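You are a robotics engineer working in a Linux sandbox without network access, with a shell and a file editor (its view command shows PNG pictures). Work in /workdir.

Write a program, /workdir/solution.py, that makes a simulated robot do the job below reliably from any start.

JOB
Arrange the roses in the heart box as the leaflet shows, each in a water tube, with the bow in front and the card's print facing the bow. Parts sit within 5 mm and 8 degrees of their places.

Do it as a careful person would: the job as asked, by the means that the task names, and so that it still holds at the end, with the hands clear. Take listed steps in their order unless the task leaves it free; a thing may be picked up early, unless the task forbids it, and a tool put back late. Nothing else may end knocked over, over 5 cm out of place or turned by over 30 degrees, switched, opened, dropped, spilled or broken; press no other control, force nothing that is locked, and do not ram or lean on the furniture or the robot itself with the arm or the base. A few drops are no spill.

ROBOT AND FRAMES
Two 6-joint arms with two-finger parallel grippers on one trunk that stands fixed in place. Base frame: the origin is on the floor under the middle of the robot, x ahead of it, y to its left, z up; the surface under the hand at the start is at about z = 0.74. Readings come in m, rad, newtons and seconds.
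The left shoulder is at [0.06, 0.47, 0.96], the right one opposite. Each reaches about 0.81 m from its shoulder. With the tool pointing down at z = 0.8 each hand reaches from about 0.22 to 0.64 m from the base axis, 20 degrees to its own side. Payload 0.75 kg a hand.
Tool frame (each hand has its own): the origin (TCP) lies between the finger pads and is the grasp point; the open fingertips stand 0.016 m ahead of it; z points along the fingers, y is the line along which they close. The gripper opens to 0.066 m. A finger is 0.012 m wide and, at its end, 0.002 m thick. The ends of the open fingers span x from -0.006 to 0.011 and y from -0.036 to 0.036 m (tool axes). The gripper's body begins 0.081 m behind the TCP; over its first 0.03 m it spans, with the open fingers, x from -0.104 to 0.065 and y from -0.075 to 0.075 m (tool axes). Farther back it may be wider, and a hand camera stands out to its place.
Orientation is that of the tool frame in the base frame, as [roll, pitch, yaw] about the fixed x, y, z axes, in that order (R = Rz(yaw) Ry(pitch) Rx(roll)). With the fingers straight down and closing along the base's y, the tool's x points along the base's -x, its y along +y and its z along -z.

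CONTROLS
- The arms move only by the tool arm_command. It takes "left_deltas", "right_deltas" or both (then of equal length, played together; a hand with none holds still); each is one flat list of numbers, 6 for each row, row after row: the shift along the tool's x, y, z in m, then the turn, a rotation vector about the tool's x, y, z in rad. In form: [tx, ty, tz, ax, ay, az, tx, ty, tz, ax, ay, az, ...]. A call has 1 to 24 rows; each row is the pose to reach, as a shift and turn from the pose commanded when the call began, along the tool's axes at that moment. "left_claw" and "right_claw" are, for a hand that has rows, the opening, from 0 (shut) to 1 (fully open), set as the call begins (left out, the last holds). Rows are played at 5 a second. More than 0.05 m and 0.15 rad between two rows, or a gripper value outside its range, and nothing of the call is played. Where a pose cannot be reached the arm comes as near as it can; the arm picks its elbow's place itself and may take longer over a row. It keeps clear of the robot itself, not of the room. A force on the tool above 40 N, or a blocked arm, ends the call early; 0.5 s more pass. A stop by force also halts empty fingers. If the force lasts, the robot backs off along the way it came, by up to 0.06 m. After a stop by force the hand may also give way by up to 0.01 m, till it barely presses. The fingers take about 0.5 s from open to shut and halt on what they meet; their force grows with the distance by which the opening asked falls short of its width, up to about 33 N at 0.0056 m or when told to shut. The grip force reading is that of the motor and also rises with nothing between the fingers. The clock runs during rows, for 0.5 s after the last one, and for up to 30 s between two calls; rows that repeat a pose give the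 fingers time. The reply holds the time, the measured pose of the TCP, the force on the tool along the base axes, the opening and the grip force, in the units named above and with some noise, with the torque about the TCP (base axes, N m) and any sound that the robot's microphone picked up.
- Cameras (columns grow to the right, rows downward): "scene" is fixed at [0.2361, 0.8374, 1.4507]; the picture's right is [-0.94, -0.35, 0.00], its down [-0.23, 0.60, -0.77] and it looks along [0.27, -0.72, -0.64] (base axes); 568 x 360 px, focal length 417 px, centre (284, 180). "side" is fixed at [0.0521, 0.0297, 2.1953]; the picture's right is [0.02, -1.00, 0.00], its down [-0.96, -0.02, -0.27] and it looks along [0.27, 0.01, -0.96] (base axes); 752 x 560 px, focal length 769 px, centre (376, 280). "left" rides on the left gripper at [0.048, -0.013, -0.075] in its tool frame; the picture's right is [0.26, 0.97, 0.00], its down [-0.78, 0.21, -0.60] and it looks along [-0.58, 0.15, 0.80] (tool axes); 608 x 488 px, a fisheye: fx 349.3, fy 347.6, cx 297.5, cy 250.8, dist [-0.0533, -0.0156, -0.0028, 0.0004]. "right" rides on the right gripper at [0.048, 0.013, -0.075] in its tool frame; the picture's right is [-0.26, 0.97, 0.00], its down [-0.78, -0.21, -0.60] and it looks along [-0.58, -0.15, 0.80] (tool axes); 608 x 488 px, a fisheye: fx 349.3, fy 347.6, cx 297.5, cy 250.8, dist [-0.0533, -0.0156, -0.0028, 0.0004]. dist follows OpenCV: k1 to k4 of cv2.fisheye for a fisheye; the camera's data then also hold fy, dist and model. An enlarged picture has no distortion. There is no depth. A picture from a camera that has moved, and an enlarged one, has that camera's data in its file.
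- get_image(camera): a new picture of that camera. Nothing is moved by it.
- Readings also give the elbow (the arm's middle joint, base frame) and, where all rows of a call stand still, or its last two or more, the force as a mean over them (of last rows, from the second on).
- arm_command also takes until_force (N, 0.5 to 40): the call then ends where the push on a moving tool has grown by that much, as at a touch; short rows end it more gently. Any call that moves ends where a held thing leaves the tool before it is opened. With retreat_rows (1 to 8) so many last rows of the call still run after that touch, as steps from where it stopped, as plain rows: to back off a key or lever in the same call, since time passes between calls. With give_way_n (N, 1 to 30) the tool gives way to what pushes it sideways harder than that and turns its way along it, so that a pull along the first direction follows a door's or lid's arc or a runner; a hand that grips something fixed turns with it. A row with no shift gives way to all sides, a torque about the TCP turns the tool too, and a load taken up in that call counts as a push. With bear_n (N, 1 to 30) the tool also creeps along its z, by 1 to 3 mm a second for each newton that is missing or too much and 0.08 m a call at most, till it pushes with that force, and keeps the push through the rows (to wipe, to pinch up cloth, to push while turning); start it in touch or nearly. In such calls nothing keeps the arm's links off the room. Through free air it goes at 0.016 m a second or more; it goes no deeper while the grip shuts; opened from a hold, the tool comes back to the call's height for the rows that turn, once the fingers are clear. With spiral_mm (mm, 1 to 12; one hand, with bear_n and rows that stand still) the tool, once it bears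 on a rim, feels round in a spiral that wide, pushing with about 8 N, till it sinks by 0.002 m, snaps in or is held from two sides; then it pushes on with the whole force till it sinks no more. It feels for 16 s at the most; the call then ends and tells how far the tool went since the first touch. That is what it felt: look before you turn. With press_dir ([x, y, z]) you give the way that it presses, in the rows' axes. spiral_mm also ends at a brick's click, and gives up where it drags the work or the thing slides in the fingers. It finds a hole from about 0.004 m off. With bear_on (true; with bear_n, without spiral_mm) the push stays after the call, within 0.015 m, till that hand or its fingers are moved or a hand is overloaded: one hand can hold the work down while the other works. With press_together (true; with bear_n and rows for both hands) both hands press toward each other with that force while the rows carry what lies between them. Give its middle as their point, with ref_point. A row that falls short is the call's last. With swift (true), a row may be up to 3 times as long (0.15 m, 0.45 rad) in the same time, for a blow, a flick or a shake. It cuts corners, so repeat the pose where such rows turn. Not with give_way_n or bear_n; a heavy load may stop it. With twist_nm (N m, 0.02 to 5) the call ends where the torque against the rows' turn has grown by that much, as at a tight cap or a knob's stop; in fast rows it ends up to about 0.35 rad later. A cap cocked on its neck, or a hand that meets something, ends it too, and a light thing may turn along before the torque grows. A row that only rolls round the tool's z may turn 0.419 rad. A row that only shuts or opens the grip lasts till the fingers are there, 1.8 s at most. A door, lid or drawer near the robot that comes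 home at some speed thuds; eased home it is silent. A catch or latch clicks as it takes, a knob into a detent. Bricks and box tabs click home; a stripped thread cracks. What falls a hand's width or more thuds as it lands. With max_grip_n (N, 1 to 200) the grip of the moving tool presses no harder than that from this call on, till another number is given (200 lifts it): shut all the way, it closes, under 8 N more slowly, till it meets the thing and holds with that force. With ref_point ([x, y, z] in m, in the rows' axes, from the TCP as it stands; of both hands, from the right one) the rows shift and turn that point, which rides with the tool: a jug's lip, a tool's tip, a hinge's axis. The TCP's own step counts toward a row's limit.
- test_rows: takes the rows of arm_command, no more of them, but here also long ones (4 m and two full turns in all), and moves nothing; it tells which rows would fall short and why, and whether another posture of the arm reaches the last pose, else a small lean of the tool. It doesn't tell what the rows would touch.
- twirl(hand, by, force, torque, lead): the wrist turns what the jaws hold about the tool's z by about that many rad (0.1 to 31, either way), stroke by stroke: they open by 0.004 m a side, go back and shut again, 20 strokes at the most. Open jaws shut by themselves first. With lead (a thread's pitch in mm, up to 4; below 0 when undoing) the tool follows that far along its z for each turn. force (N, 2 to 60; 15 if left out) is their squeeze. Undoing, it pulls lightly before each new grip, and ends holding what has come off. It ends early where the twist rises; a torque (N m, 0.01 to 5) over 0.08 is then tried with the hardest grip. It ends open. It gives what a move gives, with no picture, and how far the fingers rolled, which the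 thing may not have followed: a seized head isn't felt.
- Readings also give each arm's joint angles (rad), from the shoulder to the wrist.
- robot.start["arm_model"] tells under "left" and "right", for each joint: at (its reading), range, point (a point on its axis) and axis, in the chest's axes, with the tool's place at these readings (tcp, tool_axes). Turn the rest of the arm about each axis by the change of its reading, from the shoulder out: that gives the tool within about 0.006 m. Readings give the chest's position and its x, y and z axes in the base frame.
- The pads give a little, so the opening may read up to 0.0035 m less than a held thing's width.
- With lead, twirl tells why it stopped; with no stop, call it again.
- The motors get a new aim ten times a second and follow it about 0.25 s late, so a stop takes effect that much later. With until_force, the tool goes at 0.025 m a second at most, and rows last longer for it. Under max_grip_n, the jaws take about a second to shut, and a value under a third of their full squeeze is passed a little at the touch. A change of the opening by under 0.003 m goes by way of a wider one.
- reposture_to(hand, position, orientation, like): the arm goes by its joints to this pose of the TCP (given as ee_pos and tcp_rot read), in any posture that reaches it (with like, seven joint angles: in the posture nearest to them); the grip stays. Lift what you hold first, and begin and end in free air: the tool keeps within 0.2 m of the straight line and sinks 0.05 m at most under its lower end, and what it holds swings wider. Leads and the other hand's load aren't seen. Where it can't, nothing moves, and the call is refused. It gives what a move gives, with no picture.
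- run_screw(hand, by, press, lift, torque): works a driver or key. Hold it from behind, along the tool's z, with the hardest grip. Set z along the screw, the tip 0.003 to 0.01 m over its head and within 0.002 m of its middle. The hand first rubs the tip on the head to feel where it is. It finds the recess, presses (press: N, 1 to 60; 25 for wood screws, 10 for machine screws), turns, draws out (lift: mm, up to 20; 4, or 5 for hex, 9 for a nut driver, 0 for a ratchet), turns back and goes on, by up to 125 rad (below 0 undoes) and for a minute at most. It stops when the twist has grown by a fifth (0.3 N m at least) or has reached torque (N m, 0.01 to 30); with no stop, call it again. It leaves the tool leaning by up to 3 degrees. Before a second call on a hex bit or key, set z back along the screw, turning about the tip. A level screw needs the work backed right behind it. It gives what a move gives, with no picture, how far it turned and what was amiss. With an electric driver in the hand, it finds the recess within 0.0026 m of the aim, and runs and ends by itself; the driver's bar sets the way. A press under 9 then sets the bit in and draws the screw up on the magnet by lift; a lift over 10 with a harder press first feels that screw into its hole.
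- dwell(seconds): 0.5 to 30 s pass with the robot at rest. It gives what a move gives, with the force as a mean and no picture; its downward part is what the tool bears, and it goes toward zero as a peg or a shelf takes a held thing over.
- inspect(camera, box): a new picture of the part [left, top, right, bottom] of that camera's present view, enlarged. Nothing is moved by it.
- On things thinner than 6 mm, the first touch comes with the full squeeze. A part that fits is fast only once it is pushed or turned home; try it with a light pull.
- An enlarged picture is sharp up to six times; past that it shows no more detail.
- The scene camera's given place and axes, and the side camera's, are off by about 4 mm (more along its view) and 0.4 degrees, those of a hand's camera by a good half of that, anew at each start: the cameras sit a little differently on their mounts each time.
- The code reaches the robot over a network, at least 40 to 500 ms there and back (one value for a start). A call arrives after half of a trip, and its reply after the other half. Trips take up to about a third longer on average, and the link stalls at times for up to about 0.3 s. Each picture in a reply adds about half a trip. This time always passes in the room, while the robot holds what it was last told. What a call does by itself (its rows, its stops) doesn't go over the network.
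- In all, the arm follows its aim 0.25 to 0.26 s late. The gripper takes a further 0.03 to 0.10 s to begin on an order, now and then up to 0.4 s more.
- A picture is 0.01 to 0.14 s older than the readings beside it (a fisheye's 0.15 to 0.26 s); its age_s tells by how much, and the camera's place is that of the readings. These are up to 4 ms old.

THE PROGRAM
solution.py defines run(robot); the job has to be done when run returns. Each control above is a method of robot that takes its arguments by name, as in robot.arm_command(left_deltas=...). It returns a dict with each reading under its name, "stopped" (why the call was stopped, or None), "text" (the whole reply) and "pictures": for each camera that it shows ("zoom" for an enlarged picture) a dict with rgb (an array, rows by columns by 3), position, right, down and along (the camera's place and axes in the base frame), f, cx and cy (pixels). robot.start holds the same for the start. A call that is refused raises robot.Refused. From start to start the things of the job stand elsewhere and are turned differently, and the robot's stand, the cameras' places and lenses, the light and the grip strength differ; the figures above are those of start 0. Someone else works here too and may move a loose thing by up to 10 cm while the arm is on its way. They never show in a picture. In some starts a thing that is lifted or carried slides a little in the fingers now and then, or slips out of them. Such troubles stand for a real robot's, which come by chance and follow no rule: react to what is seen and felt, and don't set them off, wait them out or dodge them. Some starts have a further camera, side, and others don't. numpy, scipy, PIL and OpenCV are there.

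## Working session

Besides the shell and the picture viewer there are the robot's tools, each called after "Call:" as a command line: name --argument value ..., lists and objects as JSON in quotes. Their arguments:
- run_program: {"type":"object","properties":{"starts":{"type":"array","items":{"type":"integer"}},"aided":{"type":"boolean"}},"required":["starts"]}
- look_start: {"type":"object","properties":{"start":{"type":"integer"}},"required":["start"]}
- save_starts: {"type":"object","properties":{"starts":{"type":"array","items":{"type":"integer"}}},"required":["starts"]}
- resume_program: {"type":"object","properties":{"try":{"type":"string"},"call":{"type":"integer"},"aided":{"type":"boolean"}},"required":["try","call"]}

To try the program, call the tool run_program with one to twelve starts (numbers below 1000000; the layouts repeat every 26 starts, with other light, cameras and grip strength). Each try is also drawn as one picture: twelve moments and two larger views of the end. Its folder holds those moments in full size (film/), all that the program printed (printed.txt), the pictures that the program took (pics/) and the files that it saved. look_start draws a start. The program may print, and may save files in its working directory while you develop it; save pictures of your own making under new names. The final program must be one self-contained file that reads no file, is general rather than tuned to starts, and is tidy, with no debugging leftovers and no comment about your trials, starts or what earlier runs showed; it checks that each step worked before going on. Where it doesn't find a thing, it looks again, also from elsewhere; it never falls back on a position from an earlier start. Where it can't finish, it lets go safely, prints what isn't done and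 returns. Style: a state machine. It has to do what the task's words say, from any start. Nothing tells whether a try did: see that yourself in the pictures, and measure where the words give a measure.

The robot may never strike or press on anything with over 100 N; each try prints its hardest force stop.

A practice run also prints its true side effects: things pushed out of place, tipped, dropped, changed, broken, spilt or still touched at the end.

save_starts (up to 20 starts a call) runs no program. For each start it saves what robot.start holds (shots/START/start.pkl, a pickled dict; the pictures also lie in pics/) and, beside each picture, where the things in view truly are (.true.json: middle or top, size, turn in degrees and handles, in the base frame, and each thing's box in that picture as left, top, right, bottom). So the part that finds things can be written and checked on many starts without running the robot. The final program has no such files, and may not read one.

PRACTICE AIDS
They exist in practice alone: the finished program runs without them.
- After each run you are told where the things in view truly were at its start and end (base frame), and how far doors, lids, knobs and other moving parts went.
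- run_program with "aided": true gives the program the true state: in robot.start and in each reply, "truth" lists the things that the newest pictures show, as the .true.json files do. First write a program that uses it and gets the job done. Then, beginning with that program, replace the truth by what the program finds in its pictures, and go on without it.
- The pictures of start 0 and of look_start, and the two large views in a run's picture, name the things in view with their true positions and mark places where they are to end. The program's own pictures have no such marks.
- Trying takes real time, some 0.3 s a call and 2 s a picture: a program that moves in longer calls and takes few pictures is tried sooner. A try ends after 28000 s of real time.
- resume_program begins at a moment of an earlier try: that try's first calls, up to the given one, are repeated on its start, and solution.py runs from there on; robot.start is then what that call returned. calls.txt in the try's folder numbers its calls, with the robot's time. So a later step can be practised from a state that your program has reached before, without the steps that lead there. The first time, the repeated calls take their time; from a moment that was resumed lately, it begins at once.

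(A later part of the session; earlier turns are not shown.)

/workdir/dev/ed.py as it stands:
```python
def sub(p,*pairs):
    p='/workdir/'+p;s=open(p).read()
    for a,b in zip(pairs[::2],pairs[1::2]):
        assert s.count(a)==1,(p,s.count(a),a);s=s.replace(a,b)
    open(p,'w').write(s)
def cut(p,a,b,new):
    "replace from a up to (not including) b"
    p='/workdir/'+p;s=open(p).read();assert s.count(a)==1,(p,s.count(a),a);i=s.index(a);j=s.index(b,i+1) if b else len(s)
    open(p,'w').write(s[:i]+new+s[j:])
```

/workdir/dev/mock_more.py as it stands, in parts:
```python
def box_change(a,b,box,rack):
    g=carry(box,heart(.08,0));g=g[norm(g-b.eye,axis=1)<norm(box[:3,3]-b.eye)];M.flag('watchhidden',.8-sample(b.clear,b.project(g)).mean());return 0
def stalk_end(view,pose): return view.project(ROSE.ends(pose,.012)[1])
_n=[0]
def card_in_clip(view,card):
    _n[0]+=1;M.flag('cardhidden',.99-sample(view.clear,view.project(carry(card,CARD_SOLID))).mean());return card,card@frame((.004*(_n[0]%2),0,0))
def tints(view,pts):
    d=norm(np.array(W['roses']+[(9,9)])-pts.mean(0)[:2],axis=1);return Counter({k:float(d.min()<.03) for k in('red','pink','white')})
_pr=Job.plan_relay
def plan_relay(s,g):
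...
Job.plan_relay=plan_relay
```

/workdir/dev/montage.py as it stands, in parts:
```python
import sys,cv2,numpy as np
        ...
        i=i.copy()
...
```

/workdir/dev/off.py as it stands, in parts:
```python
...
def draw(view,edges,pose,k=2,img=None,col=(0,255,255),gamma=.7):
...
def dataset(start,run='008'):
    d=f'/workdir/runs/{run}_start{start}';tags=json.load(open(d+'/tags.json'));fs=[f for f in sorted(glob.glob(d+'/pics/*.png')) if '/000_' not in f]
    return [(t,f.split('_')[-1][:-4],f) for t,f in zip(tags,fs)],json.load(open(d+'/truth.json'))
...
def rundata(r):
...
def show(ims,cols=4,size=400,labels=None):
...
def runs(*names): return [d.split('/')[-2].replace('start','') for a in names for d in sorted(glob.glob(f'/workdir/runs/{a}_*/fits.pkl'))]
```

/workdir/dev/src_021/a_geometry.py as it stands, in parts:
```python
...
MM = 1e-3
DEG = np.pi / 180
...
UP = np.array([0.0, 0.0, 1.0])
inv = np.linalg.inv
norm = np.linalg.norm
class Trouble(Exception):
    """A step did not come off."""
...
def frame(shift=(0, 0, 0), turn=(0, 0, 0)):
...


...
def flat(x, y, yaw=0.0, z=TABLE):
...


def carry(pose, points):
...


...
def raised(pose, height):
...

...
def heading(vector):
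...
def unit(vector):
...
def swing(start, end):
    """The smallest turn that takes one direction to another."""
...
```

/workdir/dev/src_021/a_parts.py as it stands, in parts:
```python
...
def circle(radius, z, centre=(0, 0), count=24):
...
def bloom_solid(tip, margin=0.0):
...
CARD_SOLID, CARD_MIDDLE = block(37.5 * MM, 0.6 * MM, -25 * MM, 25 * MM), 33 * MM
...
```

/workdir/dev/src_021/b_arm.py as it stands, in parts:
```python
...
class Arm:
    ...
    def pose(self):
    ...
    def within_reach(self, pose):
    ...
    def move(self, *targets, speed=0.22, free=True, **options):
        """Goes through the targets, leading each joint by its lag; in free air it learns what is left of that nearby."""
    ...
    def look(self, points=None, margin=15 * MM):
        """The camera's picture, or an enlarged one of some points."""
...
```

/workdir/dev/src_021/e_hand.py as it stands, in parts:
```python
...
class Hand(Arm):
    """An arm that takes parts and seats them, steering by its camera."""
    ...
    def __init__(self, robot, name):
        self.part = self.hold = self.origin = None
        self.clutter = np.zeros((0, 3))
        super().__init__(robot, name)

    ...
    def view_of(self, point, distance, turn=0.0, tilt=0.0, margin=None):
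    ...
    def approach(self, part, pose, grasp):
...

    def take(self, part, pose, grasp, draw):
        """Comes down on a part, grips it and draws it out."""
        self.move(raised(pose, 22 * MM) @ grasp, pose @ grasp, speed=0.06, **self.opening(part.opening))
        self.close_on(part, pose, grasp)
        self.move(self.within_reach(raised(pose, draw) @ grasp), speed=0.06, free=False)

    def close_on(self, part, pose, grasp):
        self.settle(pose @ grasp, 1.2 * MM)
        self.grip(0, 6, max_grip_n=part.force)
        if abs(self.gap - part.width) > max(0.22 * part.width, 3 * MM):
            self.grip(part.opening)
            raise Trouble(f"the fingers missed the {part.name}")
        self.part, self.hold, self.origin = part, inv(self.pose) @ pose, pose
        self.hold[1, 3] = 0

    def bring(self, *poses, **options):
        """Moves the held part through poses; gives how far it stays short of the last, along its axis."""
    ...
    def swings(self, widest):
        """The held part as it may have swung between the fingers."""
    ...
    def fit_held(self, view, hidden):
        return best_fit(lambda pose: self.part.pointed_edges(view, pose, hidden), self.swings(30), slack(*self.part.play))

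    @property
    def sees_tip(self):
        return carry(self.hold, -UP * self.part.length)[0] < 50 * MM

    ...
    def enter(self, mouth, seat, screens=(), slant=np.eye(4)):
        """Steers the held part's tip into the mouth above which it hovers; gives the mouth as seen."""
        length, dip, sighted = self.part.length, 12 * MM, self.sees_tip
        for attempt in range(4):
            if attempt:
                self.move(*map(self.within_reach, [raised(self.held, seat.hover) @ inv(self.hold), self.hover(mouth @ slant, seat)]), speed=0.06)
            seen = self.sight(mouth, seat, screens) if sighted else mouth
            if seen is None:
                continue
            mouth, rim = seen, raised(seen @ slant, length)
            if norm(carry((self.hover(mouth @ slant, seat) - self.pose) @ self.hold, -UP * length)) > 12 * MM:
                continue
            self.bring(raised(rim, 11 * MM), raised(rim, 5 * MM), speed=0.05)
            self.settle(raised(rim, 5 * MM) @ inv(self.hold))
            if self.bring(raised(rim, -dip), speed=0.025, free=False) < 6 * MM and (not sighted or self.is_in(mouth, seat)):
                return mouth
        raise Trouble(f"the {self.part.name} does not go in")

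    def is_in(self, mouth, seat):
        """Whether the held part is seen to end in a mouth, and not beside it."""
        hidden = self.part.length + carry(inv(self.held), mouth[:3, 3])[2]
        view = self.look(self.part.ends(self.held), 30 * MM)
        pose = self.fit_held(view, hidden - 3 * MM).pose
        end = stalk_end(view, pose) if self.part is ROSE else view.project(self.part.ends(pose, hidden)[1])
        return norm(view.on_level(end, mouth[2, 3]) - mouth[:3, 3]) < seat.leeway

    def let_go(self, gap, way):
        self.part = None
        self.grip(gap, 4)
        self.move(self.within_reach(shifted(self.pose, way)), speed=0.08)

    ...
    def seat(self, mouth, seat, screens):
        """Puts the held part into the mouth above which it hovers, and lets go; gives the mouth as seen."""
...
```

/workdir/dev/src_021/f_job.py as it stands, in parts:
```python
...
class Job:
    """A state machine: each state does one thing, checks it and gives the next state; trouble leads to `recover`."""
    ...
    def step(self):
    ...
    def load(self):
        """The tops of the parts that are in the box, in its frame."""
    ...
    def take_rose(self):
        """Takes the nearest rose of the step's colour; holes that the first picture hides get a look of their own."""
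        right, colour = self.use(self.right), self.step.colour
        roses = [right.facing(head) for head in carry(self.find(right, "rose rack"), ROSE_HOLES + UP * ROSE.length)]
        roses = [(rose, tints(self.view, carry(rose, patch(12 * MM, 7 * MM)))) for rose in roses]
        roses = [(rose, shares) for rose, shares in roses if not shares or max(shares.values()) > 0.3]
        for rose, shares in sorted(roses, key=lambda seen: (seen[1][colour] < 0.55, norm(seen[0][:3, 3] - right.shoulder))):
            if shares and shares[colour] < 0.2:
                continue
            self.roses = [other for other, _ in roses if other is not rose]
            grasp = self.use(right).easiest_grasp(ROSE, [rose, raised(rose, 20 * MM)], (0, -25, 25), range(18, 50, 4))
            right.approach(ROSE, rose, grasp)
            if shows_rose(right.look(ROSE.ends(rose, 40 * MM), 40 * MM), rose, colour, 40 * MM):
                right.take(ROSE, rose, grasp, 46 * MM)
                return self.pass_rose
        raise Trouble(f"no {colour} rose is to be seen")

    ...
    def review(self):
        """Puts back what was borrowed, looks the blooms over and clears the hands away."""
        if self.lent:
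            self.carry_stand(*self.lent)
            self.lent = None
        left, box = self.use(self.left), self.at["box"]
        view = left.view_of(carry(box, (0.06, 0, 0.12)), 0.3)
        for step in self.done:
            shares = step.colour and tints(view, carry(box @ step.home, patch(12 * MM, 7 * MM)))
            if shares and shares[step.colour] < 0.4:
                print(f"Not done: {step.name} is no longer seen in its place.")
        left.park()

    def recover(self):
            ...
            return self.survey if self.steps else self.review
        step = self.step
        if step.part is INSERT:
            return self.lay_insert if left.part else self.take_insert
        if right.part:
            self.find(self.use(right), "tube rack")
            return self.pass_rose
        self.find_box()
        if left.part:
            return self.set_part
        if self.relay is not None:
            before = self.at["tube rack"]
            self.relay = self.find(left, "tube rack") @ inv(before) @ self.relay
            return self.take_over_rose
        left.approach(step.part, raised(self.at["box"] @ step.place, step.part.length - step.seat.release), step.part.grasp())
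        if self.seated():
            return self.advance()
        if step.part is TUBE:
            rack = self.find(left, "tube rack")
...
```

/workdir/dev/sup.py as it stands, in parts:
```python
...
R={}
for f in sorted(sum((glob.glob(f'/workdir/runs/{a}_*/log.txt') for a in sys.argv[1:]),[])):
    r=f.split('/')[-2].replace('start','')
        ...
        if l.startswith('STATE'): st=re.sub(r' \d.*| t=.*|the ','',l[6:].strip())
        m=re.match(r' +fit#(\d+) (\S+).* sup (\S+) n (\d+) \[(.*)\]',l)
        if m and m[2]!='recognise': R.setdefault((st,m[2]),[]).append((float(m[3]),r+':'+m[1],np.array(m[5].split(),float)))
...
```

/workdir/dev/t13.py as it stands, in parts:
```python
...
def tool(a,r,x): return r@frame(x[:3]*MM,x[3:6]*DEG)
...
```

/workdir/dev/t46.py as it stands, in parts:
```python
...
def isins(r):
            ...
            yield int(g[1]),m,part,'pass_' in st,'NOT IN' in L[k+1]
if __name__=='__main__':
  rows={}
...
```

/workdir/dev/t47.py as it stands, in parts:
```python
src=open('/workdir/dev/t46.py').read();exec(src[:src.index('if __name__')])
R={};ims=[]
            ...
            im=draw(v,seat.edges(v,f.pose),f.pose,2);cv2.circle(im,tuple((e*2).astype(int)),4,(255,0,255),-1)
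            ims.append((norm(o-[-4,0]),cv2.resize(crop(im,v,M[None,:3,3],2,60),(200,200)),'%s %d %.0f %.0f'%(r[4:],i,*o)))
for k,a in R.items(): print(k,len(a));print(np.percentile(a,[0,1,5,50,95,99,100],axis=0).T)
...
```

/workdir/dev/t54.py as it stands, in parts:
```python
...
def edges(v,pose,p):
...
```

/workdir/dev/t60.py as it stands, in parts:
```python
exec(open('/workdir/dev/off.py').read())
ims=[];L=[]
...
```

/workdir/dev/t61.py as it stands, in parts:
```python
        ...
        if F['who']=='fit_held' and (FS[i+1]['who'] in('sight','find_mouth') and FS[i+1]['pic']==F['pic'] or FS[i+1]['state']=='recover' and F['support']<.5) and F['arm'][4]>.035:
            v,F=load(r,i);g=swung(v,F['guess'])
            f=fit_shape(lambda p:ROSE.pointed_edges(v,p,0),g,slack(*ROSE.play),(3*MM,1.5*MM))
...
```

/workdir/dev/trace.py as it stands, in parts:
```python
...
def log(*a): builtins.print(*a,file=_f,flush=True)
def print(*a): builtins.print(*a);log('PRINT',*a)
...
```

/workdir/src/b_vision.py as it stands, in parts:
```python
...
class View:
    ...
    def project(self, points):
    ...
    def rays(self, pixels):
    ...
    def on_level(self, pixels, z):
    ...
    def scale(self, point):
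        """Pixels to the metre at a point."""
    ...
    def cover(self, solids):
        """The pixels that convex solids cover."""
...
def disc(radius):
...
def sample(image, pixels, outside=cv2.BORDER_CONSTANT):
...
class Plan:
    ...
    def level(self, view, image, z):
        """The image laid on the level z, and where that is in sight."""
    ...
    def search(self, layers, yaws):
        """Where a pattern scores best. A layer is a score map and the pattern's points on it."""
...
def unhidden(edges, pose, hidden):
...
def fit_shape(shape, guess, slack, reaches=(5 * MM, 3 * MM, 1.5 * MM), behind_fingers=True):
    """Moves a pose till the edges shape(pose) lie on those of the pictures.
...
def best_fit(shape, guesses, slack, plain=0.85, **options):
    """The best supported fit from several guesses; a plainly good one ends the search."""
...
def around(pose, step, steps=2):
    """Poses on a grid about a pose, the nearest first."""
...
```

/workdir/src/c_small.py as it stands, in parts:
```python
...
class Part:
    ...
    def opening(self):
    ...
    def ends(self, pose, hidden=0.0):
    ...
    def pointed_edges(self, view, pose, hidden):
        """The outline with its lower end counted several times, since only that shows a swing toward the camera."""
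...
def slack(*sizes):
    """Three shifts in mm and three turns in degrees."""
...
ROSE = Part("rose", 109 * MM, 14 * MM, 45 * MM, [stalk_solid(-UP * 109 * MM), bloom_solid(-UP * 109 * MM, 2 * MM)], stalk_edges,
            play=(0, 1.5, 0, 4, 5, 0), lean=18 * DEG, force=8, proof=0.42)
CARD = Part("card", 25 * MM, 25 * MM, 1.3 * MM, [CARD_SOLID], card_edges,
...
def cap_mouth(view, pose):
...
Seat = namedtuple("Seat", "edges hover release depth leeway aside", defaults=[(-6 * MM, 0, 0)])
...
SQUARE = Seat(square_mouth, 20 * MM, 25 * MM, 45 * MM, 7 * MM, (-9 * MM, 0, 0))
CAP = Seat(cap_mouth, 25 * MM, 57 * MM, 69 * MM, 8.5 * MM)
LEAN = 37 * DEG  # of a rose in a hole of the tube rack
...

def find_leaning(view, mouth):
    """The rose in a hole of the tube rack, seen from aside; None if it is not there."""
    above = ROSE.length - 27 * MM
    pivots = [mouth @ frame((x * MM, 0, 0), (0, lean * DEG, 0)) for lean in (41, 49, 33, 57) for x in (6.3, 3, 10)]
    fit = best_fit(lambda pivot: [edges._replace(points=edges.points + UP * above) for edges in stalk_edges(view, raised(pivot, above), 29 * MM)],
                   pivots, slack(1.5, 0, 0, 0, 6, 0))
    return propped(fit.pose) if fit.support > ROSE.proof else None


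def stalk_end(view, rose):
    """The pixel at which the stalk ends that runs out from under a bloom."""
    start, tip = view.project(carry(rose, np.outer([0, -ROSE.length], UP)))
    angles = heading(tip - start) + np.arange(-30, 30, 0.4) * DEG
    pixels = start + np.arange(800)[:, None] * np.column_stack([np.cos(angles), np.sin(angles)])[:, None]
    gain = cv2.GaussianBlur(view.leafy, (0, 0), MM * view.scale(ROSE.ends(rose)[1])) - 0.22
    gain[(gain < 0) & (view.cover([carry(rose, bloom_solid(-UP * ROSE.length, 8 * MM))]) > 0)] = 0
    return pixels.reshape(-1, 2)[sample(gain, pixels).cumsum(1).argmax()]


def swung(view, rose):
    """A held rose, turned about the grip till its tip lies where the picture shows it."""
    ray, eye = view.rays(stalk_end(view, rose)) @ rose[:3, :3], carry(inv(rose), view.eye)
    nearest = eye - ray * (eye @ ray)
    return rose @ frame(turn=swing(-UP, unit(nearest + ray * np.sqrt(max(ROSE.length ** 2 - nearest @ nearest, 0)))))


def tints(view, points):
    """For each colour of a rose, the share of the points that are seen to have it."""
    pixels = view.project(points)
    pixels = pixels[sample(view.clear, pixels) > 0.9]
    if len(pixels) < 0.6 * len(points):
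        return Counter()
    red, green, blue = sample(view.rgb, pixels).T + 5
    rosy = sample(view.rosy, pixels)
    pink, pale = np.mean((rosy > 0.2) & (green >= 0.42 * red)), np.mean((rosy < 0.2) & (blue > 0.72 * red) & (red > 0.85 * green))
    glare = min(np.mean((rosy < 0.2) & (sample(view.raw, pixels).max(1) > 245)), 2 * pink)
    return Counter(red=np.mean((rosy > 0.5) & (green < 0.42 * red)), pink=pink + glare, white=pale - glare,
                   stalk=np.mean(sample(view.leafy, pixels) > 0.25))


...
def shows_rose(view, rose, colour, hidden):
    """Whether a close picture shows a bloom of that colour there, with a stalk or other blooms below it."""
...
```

View /workdir/out/a.png

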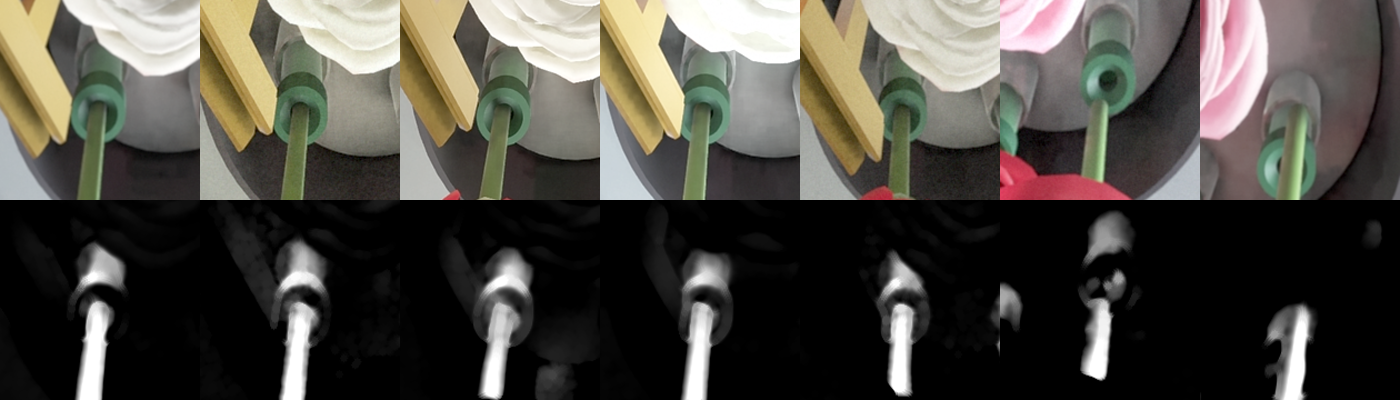

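```bash
cd /workdir; cat > /tmp/e.py <<'E'
exec(open('/workdir/dev/ed.py').read())
cut('src/c_small.py','def stalk_end(view, rose):','def swung(','''def stalk_end(view, rose):
    """The pixel at which the unbroken streak of a stalk ends that runs out from under a bloom."""
    start, tip = view.project(carry(rose, np.outer([0, -ROSE.length], UP)))
    angles = heading(tip - start) + np.arange(-30, 30, 0.3) * DEG
    pixels = start + np.arange(800)[:, None] * np.column_stack([np.cos(angles), np.sin(angles)])[:, None]
    trim = MM * view.scale(ROSE.ends(rose)[1])
    gain = cv2.erode(view.leafy, disc(trim)) - 0.22
    gain *= np.where(gain > 0, 1, 5 - 5 * view.cover([carry(rose, bloom_solid(-UP * ROSE.length, 9 * MM))]))
    end = pixels.reshape(-1, 2)[sample(gain, pixels).cumsum(1).argmax()]
    return end + 2 * trim * unit(end - start)


''')
E
python3 /tmp/e.py; python3 dev/t61.py 018 019 021; cp out/a.png out/b.png;  sed -i 's/norm(o-\[-4,0\])/norm(o-[-5,0])/' dev/t47.py; python3 dev/t47.py 018 019 021
```

```text
pass_rose 267
[[ 0.52  0.75  0.98  1.    1.    1.    1.  ]
 [ 0.    0.02  0.04  0.07  0.11  0.24 15.88]
 [ 1.58  1.8   1.96  2.04  2.13  2.23  3.  ]
 [-1.41  1.27  1.79  1.94  2.05  2.15  2.3 ]
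 [-2.64 -1.38 -0.7  -0.51  0.21  0.85  2.01]]
set_part 235
[[ 0.    0.58  0.78  0.88  0.97  1.    1.  ]
 [ 0.01  0.02  0.07  0.12  0.21  6.21 95.01]
 [ 0.    1.39  1.69  1.84  1.96  2.09  2.53]
 [-0.    1.23  1.59  1.76  1.87  2.03  2.12]
 [-1.66 -1.15 -0.44  0.    0.29  0.63  1.81]]
True 255
[[-7.64 -6.51 -5.84 -4.13 -2.02 -0.69  3.64]
 [-6.34 -3.56 -2.13  0.46  3.18  4.69  6.36]
 [-7.29 -6.92 -6.56 -4.81 -2.23 -1.3   2.87]
 [-4.88 -3.22 -2.25  0.14  3.56  5.    6.45]
 [ 0.87  0.94  1.    1.    1.    1.    1.  ]]
False 214
[[-19.54 -14.34  -6.58  -4.91  -3.36  99.03 126.86]
 [ -4.73  -3.31  -2.32  -0.71   1.26  18.06  43.03]
 [-19.96 -16.05  -7.28  -5.41  -4.5   97.95 125.04]
 [ -5.06  -2.97  -2.05  -0.8    0.65  18.09  42.56]
 [  0.44   0.5    0.54   1.     1.     1.     1.  ]]
```

View /workdir/out/a.png

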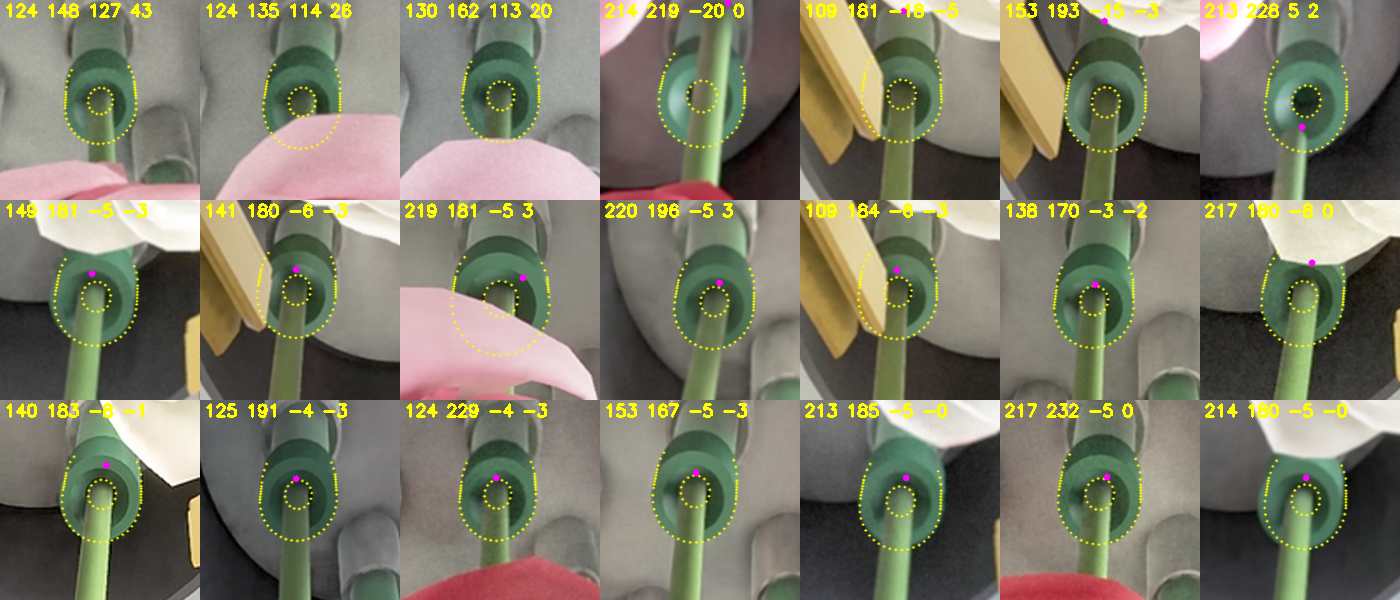

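View /workdir/out/b.png

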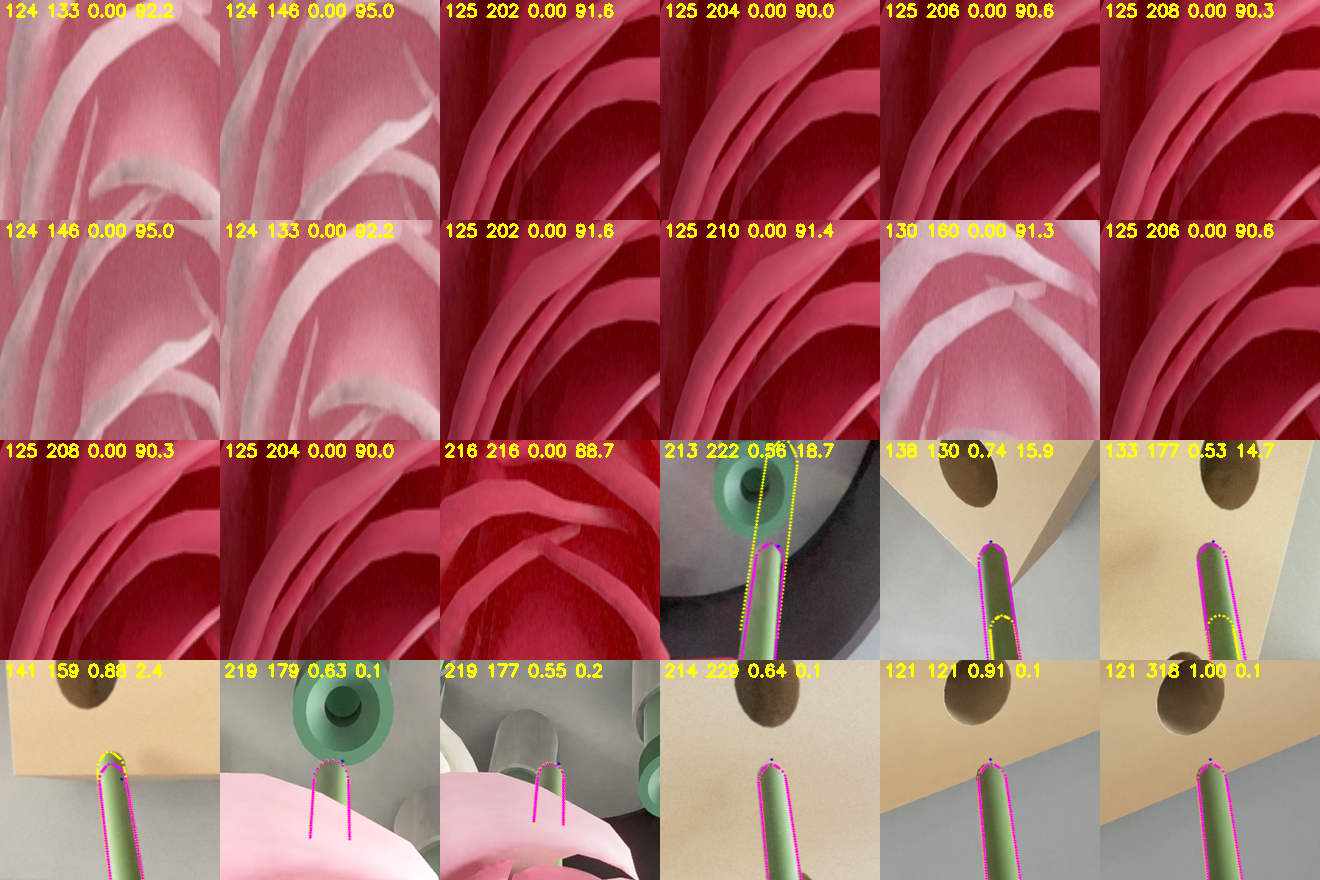

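```bash
cd /workdir; cat > dev/t62.py <<'E'
src=open('/workdir/dev/t46.py').read();exec(src[:src.index('if __name__')])
R=[];N=[]
for r in runs(*sys.argv[1:]):
    for i,m,part,rack,bad in isins(r):
        if part is not ROSE or rack: continue
        v,F=load(r,i);M=rundata(r)[0][m]['pose'];seat=CAP
        hid=cv2.dilate(v.cover([carry(F['guess'],s) for s in ROSE.body]),disc(4))
        f=fit_shape(lambda pose:[unhidden(E,pose,hid) for E in seat.edges(v,pose)],M,slack(4,4,0,0,0,0))
        s,c=v.project(np.array([F['guess'][:3,3],f.pose[:3,3]]));mk=np.arange(-8,13)
        l=sample(v.leafy,c+np.outer(mk*MM*v.scale(M[:3,3]),unit(c-s)));R.append(l);N.append((r,i))
R=np.array(R);print(mk);print((np.percentile(R,[0,1,2,5,50,95,98,99,100],axis=0)*100).astype(int))
a=R[:,4:10].min(1);b=R[:,11:18].min(1)
for k in np.argsort(a)[:6]: print(N[k],(R[k]*100).astype(int))
for k in np.argsort(-b)[:6]: print(N[k],(R[k]*100).astype(int))
E
python3 dev/t62.py 018 019 021
```

```text
[-8 -7 -6 -5 -4 -3 -2 -1  0  1  2  3  4  5  6  7  8  9 10 11 12]
[[ 0  0  0  0  0  0  0  0 13 22 16  5  3  0  0  0  0  0  0  0  0]
 [39 38 26 13  9  9 16 23 31 34 34 33 33 21  1  0  0  0  0  0  0]
 [41 40 40 40 40 40 38 37 40 37 35 36 34 22  1  0  0  0  0  0  0]
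 [46 46 45 45 44 43 43 43 42 40 39 37 36 25  4  0  0  0  0  0  0]
 [50 50 50 50 50 50 50 50 50 50 49 47 44 39 26  7  0  0  0  0  0]
 [50 50 50 50 50 50 50 50 50 50 50 50 50 50 49 42 24 15 11 10  9]
 [50 50 50 50 50 50 50 50 50 50 50 50 50 50 50 47 32 22 19 15 14]
 [50 50 50 50 50 50 50 50 50 50 50 50 50 50 50 49 38 30 20 18 21]
 [50 50 50 50 50 50 50 50 50 50 50 50 50 50 50 50 46 33 28 20 23]]
('018_124', 135) [ 0  0  0  0  0  0  0 16 45 47 47 47 45 43 31 11  0  0  0  0  0]
('021_219', 181) [ 0  0  0  0  0  0  0  0 13 34 34 33 34 28  9  0  0  0  0  0  3]
('021_213', 228) [40 38 24 10  5  6 13 22 22 22 16  5  3  0  0  0  0  0  0  0  0]
('021_214', 219) [40 38 37 36 35 34 34 32 30 29 29 29 29 28 27 25 24 22 20 20 22]
('019_141', 206) [45 45 45 45 44 41 38 35 35 35 36 39 40 40 39 18  2  0  0  0  0]
('018_124', 216) [49 49 49 48 47 45 43 43 40 37 34 33 33 33 28  7  0  0  0  0  0]
('019_140', 183) [50 50 50 50 50 50 50 50 50 50 50 50 49 48 48 48 43 33 20 12  8]
('019_153', 180) [50 50 50 50 50 50 50 50 50 50 50 50 50 50 50 50 46 32 22 10  4]
('021_217', 180) [50 50 50 50 50 50 50 50 50 50 50 49 46 43 40 39 38 32 28 16  3]
('021_221', 171) [50 50 50 50 50 50 50 50 50 50 50 50 50 50 49 46 30 22 20 12  1]
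('021_214', 219) [40 38 37 36 35 34 34 32 30 29 29 29 29 28 27 25 24 22 20 20 22]
('021_219', 194) [50 50 50 50 50 50 50 50 50 50 50 50 50 50 50 49 33 21  9  3  4]
```

```bash
cd /workdir; cat > /tmp/e.py <<'E'
exec(open('/workdir/dev/ed.py').read())
cut('src/c_small.py','def stalk_end(view, rose):','def tints(','''def stalk_end(view, rose):
    """The pixel at which the streak of a stalk ends that runs out from under a bloom; it does not go on beyond a tube's cap."""
    start, tip = view.project(carry(rose, np.outer([0, -ROSE.length], UP)))
    angles = heading(tip - start) + np.arange(-30, 30, 0.4) * DEG
    pixels = start + np.arange(800)[:, None] * np.column_stack([np.cos(angles), np.sin(angles)])[:, None]
    gain = cv2.GaussianBlur(view.leafy, (0, 0), MM * view.scale(ROSE.ends(rose)[1])) - 0.22
    bloom = view.cover([carry(rose, bloom_solid(-UP * ROSE.length, 9 * MM))]) | (view.rosy > 0.2)
    gain = np.where(gain > 0, gain, (-0.08 - 0.3 * view.green) * (bloom == 0))
    return pixels.reshape(-1, 2)[sample(gain, pixels).cumsum(1).argmax()]


def swung(view, rose, hidden):
    """A held rose, turned about the grip till its stalk ends where the picture shows that."""
    ray, eye = view.rays(stalk_end(view, rose)) @ rose[:3, :3], carry(inv(rose), view.eye)
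    nearest = eye - ray * (eye @ ray)
    return rose @ frame(turn=swing(-UP, unit(nearest + ray * np.sqrt(max((ROSE.length - hidden) ** 2 - nearest @ nearest, 0)))))


def stalk_enters(view, rose, mouth):
    """Whether a stalk is seen to cover the hole in a tube's cap, and to end there."""
    hidden = cv2.dilate(view.cover(carry(rose, solid) for solid in ROSE.body), disc(4))
    hole = fit_shape(lambda pose: [unhidden(edges, pose, hidden) for edges in cap_mouth(view, pose)], mouth, slack(4, 4, 0, 0, 0, 0)).pose[:3, 3]
    start, middle = view.project(np.array([rose[:3, 3], hole]))
    leafy = sample(view.leafy, middle + np.outer(np.arange(1, 13) * MM * view.scale(hole), unit(middle - start)))
    return leafy[:4].min() > max(0.22, 1.7 * leafy[5:].min())


''')
sub('src/c_small.py','CAP = Seat(cap_mouth, 25 * MM, 57 * MM, 69 * MM, 8.5 * MM)','CAP = Seat(cap_mouth, 25 * MM, 57 * MM, 69 * MM, None, (-9 * MM, 0, 0))',
 'force=8, proof=0.42)','force=8, proof=0.33)','if fit.support > ROSE.proof else None','if fit.support > 0.42 else None')
sub('src/e_hand.py','''        self.clutter = np.zeros((0, 3))
''','''        self.clutter, self.askew = np.zeros((0, 3)), False
''','''        self.part, self.hold, self.origin = part, inv(self.pose) @ pose, pose
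''','''        self.part, self.hold, self.origin, self.askew = part, inv(self.pose) @ pose, pose, False
''','''        return best_fit(lambda pose: self.part.pointed_edges(view, pose, hidden), self.swings(30), slack(*self.part.play))
''','''        def shape(pose):
            return self.part.pointed_edges(view, pose, hidden)

        if self.part is ROSE:
            return best_fit(shape, [swung(view, self.held, hidden)], slack(*ROSE.play), reaches=(3 * MM, 1.5 * MM))
        return best_fit(shape, self.swings(30), slack(*self.part.play))
''','''        return carry(self.hold, -UP * self.part.length)[0] < 50 * MM''','''        return not self.askew and carry(self.hold, -UP * self.part.length)[0] < 50 * MM''',
'''        length, dip, sighted = self.part.length, 12 * MM, self.sees_tip
''','''        length, dip, sighted = self.part.length, 12 * MM, self.sees_tip
        self.askew = self.part is ROSE  # if a rose does not go in, it may have slid in its light grip
''','''            if self.bring(raised(rim, -dip), speed=0.025, free=False) < 6 * MM and (not sighted or self.is_in(mouth, seat)):
                return mouth
''','''            short = self.bring(raised(rim, -dip), speed=0.025, free=False)
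            if short < 6 * MM and (not sighted or self.is_in(mouth, seat)):
                return mouth
            if self.askew and short > 2.5 * MM:
                break
''')
cut('src/e_hand.py','''        hidden = self.part.length + carry(inv(self.held), mouth[:3, 3])[2]''','''    def let_go''','''        view = self.look(self.part.ends(self.held), 30 * MM)
        if seat is CAP:
            return stalk_enters(view, self.held, mouth)
        hidden = self.part.length + carry(inv(self.held), mouth[:3, 3])[2]
        end = self.part.ends(self.fit_held(view, hidden - 3 * MM).pose, hidden)[1]
        return norm(view.on_level(view.project(end), mouth[2, 3]) - mouth[:3, 3]) < seat.leeway

''')
sub('src/f_job.py','''        if left.part:
            return self.set_part
''','''        if left.part:
            return self.pass_rose if left.askew else self.set_part
''')
E
python3 /tmp/e.py
sed -i "s/swung(v,F\['guess'\])/swung(v,F['guess'],0)/" dev/t61.py; python3 dev/t61.py 018 019 021
cat > dev/t47.py <<'E'
src=open('/workdir/dev/t46.py').read();exec(src[:src.index('if __name__')])
R=[];n=0
for r in runs(*sys.argv[1:]):
    for i,m,part,rack,bad in isins(r):
        if part is not ROSE: continue
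        v,F=load(r,i);M=rundata(r)[0][m]['pose'];G=F['guess'];n+=1
        if rack:
            h=ROSE.length+carry(inv(G),M[:3,3])[2];f=fit_shape(lambda p:ROSE.pointed_edges(v,p,h-3*MM),swung(v,G,h-3*MM),slack(*ROSE.play),(3*MM,1.5*MM))
            R.append(norm(v.on_level(v.project(ROSE.ends(f.pose,h)[1]),M[2,3])-M[:3,3])*1e3)
            if R[-1]>8: print(r,i,R[-1],bad)
        elif not stalk_enters(v,G,M): print('not in',r,i,bad)
print(n,np.percentile(R,[0,5,50,95,100]))
E
python3 dev/t47.py 018 019 021
```

```text
pass_rose 267
[[ 0.54  0.75  0.98  1.    1.    1.    1.  ]
 [ 0.    0.01  0.04  0.07  0.1   0.25 15.89]
 [ 0.09  0.74  0.95  1.05  1.15  1.32  1.96]
 [-0.16  0.46  0.76  0.91  1.03  1.17  1.24]
 [-1.75 -0.93 -0.55 -0.3   0.09  0.74  1.82]]
set_part 235
[[ 0.36  0.61  0.78  0.88  0.97  1.    1.  ]
 [ 0.    0.02  0.07  0.11  0.17  0.57 18.61]
 [ 0.37  0.53  0.84  1.03  1.19  1.52  2.07]
 [ 0.07  0.41  0.67  0.9   1.04  1.19  1.39]
 [-2.05 -1.34 -0.57 -0.27  0.02  0.28  0.88]]
not in 021_213 228 False
not in 021_214 219 True
469 [0.13 0.39 1.5  3.34 6.77]
```

```bash
cd /workdir; cat > dev/t63.py <<'E'
exec(open('/workdir/dev/off.py').read())
import re
R=[];ims=[]
for r in runs(*sys.argv[1:]):
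    L=open('/workdir/runs/'+r.replace('_','_start')+'/log.txt').read().split('\n')
    for k,l in enumerate(L):
        g=re.search(r'fit#(\d+) bloom',l)
        if g and 'settle' in L[k+1] and 'grip' in L[k+2]:
            v,F=load(r,int(g[1]));rose=F['pose'];lean=np.arccos(-v.tool[2,2])/DEG
            m=re.search(r'\[(.*)\]',L[k+3]);e=np.array(m[1].split(),float) if m and 'move' in L[k+3] else np.full(6,99.)
            f=best_fit(lambda p:ROSE.pointed_edges(v,p,40*MM),around(rose,4*MM),slack(4,4,0,.5,.5,0));o=carry(inv(rose),f.pose[:3,3])*1e3
            ax=level(v.tool)[:3,:2];o=(f.pose-rose)[:3,3]@ax*1e3
            R.append((lean,f.support,f.count,*o,*(e[:3]@ax),e[2]))
            ims.append((norm(e[:3]),cv2.resize(draw(v,ROSE.edges(v,f.pose,.04)+[circle(.025,.005)],f.pose,1,col=(255,0,255)),(260,260),interpolation=cv2.INTER_AREA),'%s %s l%.0f s%.2f y%.0f e%.0f'%(r[4:],g[1],lean,f.support,o[1],e[2])))
R=np.array(R);np.save('out/t63.npy',R);print(len(R));print(np.percentile(R,[0,5,25,50,75,95,100],axis=0).T)
for k in np.argsort(-norm(R[:,5:],axis=1))[:15]: print(R[k])
ims.sort(key=lambda x:-x[0]);ims=ims[:15];show([x[1] for x in ims],5,260,[x[2] for x in ims])
E
rm out/a.png; python3 dev/t63.py 018 019 021
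```

```text
216
[[ 17.7   17.82  17.96  18.04  18.17  25.59  42.78]
 [  0.     0.     0.67   0.92   1.     1.     1.  ]
 [ 20.    38.    43.75  48.    57.    68.   100.  ]
 [ -6.12  -4.82  -3.46  -2.25  -0.64   0.1    1.72]
 [ -8.06  -2.73  -0.55   0.11   1.17   3.72   8.06]
 [ -1.79  -0.98  -0.27   0.16   0.58   1.3    5.89]
 [ -2.24  -1.39  -0.41  -0.01   0.49   1.12   2.75]
 [-36.6   -1.73  -0.9   -0.3    0.3    1.65   4.4 ]]
[ 42.78   1.    96.    -1.49   3.15   5.89   0.8  -36.6 ]
[ 34.09   0.93  87.    -0.33   8.06   2.12   2.75 -26.7 ]
[ 42.21   1.   100.    -1.05   5.66   1.55   2.09 -15.4 ]
[22.12  0.13 61.   -2.99  0.98  0.27  0.16  4.4 ]
[27.03  0.87 68.   -0.83  3.65 -0.99  0.63  3.6 ]
[18.21  0.98 42.   -3.9   0.39  2.52  0.64 -2.1 ]
[18.11  0.93 42.    1.5   0.9  -0.84  0.44  2.9 ]
[18.37  1.   45.   -3.46 -0.4   0.62  1.6  -2.3 ]
[18.09  0.44 57.   -3.86  2.89 -0.82 -0.23  2.7 ]
[26.86  0.95 78.   -3.79 -1.11 -0.18  0.93  2.5 ]
[18.01  1.   37.   -1.83  0.72  1.26 -1.39 -1.9 ]
[18.05  1.   48.   -2.79 -2.64  0.59 -0.13 -2.5 ]
[17.88  1.   46.   -3.6   0.37  0.7  -1.94 -1.5 ]
[17.84  0.38 40.   -1.37 -0.74  1.06 -1.82 -1.4 ]
[17.89  0.   42.   -0.07 -8.06 -0.29  1.08  2.2 ]
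```

View /workdir/out/a.png

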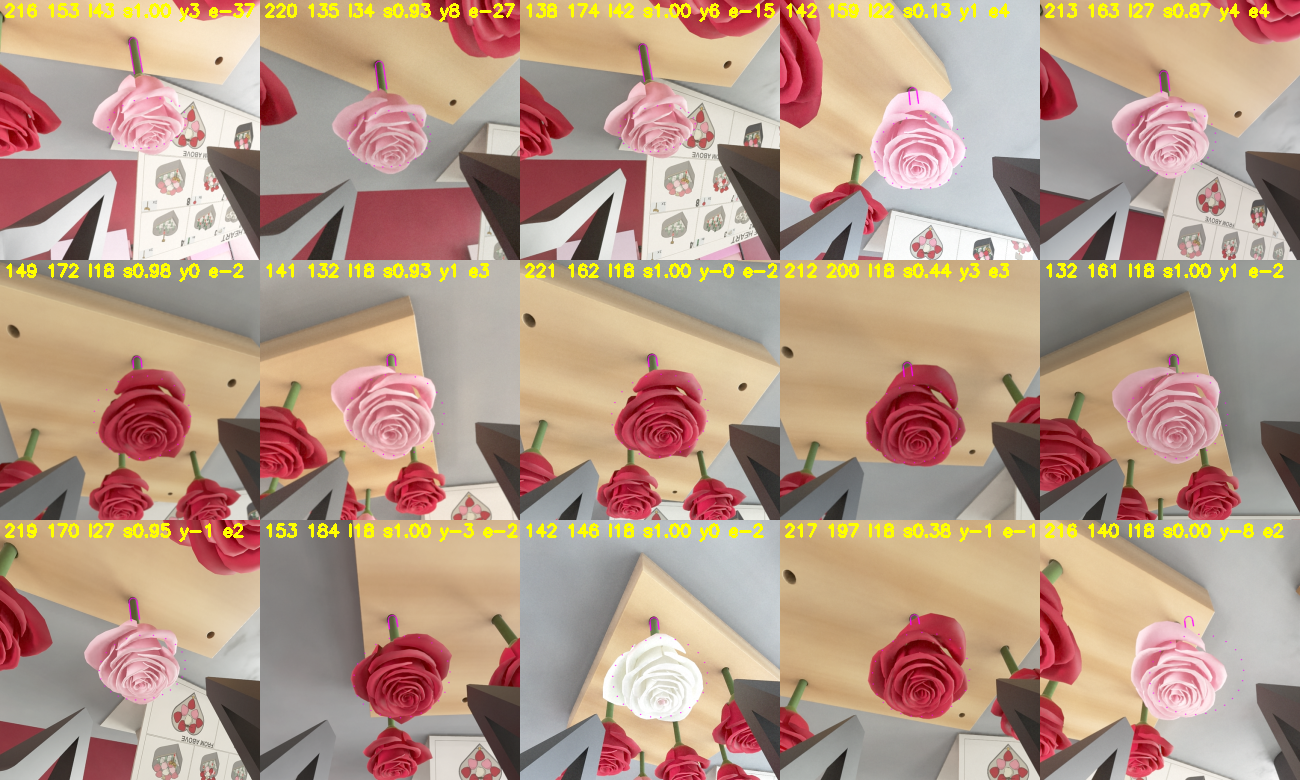

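```bash
cd /workdir; cat runs/02[01]_*/log.txt runs/019_*/log.txt | grep -A1 "^    grip" | grep move | python3 -c "
import sys,re,collections,numpy as np
D=collections.defaultdict(list)
for l in sys.stdin:
    m=re.search(r'move \w+ (\w+) \[(.*)\]',l);D[m[1]].append(np.array(m[2].split(),float)[2])
for k,v in D.items(): print(k,len(v),np.sort(v)[:4],max(v))
"; grep -h "no longer" runs/021_*/log.txt; for s in 212 214 215 217 218 219; do ls runs/021_start$s/pics/*.png | sort -V | tail -1; done
```

```text
lift_insert 35 [-3.6 -3.5 -3.2 -3.2] 0.3
take_tube 203 [-2.5 -2.3 -2.3 -2.1] 1.9
take_pick 35 [-1.9 -1.6 -1.3 -1.3] 0.9
take_rose 144 [-36.6 -26.7 -15.4  -2.5] 4.4
take_over_rose 139 [-3.5 -3.1 -2.2 -2.1] 7.2
take_card 13 [-1.5 -1.4 -0.9 -0.8] 0.9
carry_stand 12 [-2.6 -2.2 -2.  -1.8] 1.2
centred 5 [-1.9 -0.6 -0.1  0.8] 1.5
PRINT Not done: rose 4 (red) is no longer seen in its place.
PRINT Not done: rose 5 (red) is no longer seen in its place.
PRINT Not done: rose 5 (red) is no longer seen in its place.
PRINT Not done: rose 5 (red) is no longer seen in its place.
PRINT Not done: rose 5 (red) is no longer seen in its place.
PRINT Not done: rose 5 (red) is no longer seen in its place.
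PRINT Not done: rose 5 (red) is no longer seen in its place.
runs/021_start212/pics/648_left.png
runs/021_start214/pics/647_left.png
runs/021_start215/pics/665_left.png
runs/021_start217/pics/660_left.png
runs/021_start218/pics/647_left.png
runs/021_start219/pics/707_left.png
```

```bash
cd /workdir; cat > /tmp/e.py <<'E'
exec(open('/workdir/dev/ed.py').read())
cut('src/e_hand.py','    def take(self, part, pose, grasp, draw):','    def close_on(','''    def take(self, part, pose, grasp, draw):
        """Comes down on a part, grips it and draws it out; one that binds in its hole is eased to and fro."""
        self.move(raised(pose, 22 * MM) @ grasp, pose @ grasp, speed=0.06, **self.opening(part.opening))
        self.close_on(part, pose, grasp)
        for ease in ((0, 0, 0), (-8, 0, 0), (-4, 5, 0), (-4, -5, 0)):
            self.move(self.within_reach(raised(pose, draw) @ grasp @ frame(np.multiply(ease, MM))), speed=0.06, free=False)
            drawn = (inv(pose) @ self.held)[2, 3]
            if drawn > draw - 9 * MM:
                return
            self.bring(raised(pose, drawn - 3 * MM), speed=0.06, free=False)
        self.let_go(part.opening, UP * 35 * MM)
        raise Trouble(f"the {part.name} sticks")

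''')
sub('src/f_job.py','''[rose, raised(rose, 20 * MM)], (0, -25, 25), range(18, 50, 4))
            right.approach(ROSE, rose, grasp)
            if shows_rose(right.look(ROSE.ends(rose, 40 * MM), 40 * MM), rose, colour, 40 * MM):
                right.take(ROSE, rose, grasp, 46 * MM)
''','''[rose, raised(rose, 35 * MM)], (0, -25, 25), range(18, 52, 3))
            right.approach(ROSE, rose, grasp)
            view = right.look(ROSE.ends(rose, 40 * MM), 40 * MM)
            if shows_rose(view, rose, colour, 40 * MM):
                right.take(ROSE, find_standing(view, rose), grasp, 46 * MM)
''','''        view = left.view_of(carry(box, (0.06, 0, 0.12)), 0.3)
''','''        view = left.view_of(carry(box, (0.06, 0, 0.12)), 0.3)
        view.clear *= 1 - view.cover([carry(box @ self.done[-1].home, 1.25 * CARD_SOLID)])
''')
sub('src/c_small.py','''def find_leaning(view, mouth):''','''def find_standing(view, rose):
    """A rose in its rack, placed anew by its stalk unless the bloom hides that."""
    fit = best_fit(lambda pose: ROSE.pointed_edges(view, pose, 42 * MM), around(rose, 4 * MM), slack(4, 4, 0, 0.5, 0.5, 0))
    return fit.pose if fit.support > 0.8 else rose


def find_leaning(view, mouth):''')
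E
python3 /tmp/e.py; cat dev/h1.py dev/h2.py; python3 - <<'E'
import numpy as np
R=np.load('/workdir/out/t63.npy');G=R[R[:,1]>.8];print(len(G),np.percentile(G[:,3:5],[0,2,10,50,90,98,100],axis=0).T.round(1))
E
cat > dev/h3.py <<'E'

# force the regrip paths and a believed move of the box
_sight=Hand.sight;_forced=set()
def _fs(s,mouth,seat,screens):
    key=(_S['job'].step.name[:6],s.name)
    if key in(('rose 2','left'),('rose 4','right'),('rose 7','left')) and key not in _forced:
        _forced.add(key);raise Trouble('forced')
    return _sight(s,mouth,seat,screens)
Hand.sight=_fs
_bhm=Job.box_has_moved
def _fb(s):
    key=s.step.name[:6]
    if key in('tube 4','rose 6','the bo') and key not in _forced:
        _forced.add(key);s.at['box']=s.at['box']@flat(.05,.05*(-1)**len(_forced),.2,0);return True
    return _bhm(s)
Job.box_has_moved=_fb
_H3=HOOK
def HOOK(job,name,r):
    _S['job']=job;return _H3(job,name,r)
E
dev/mk.sh; timeout 500 python3 dev/mock.py 0 | tail -5; dev/mk.sh dev/trace.py dev/h3.py
```

```text
_T=[]
def _tlog(reply):
    for t in reply.get('truth') or []:
        if not any(o['name']==t['name'] and norm(np.subtract(o['centre'],t['centre']))<.003 for o in _T):
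            _T.append(t);log('  TRUTH',t['name'],t['centre'],t['yaw'],t['tilt'],t['foot_top_z'])
def HOOK(job,name,r):
    if name in('survey','take_insert','check_insert','check_part','pass_rose','recover','review'):
        if not _T: _T.extend(job.robot.start.get('truth') or [])
        if not _T: return r
        if name=='check_part' and job.done[-1].part not in(TUBE,ROSE): _tlog(job.robot.inspect(camera='left',box=[270,70,350,150]))
        else: _tlog(job.robot.get_image(camera='side' if 'side' in job.robot.start['pictures'] else 'scene'))
    return r
_H1=HOOK
def HOOK(job,name,r):
    r=_H1(job,name,r)
    if name=='recover': _S['long']=1
    return None if len(job.done)>=(7 if _S.get('long') else 2) else r
147 [[-6.1 -5.1 -4.5 -2.8 -0.2  0.8  1.5]
 [-5.2 -3.4 -1.7  0.3  2.7  4.3  8.1]]Traceback (most recent call last):
  File "/workdir/dev/mock.py", line 79, in <module>
    while st: STATE[0]=st.__name__+(' '+job.step.part.name if st.__name__.endswith('part') else '');st=st();M.flag('lent',bool(job.lent) and STATE[0]=='lend_stand');[M.flag('lean',np.arccos(-h.hold[2,2]).round(2)*57.3*(not h.sees_tip or h.part is CARD)) for h in(job.left,job.right) if h.part]
                                                                                                       ~~^^
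  File "/workdir/src/f_job.py", line 307, in set_part
    mouth = left.seat(box @ step.place, step.seat, [carry(box, solid) for solid in self.load()])
  File "/workdir/src/e_hand.py", line 210, in seat
    mouth = self.enter(mouth, seat, screens)
  File "/workdir/src/e_hand.py", line 186, in enter
    raise Trouble(f"the {self.part.name} does not go in")
Trouble: the rose does not go in
```

```bash
cd /workdir; grep -n "stalk_end\|shows_rose" dev/mock.py
```

```text
70:def shows_rose(view,rose,colour,hid):
```

```bash
cd /workdir; sed -i '70i def stalk_enters(*a): return True\ndef swung(view,rose,h): return rose' dev/mock.py; timeout 500 python3 dev/mock.py 0 8 | grep -v "no longer" | tail -8; tail -25 solution.py | head -5
```

```text
0 t=956 cpu 12 {'take_card': {'lean': 40.11}}
8 t=903 cpu 16 {'take_rose': {'lean': 45.267, 'footout': 0.7}, 'take_card': {'lean': 14.898}}
    except Exception: log('CRASH',traceback.format_exc()[-700:])
    pickle.dump(_FITS,open('fits.pkl','wb'))
_bch=box_change
def box_change(*a):
    c=_bch(*a);log('    change %.3f pic %d'%(c,_S['pic']));return c
```

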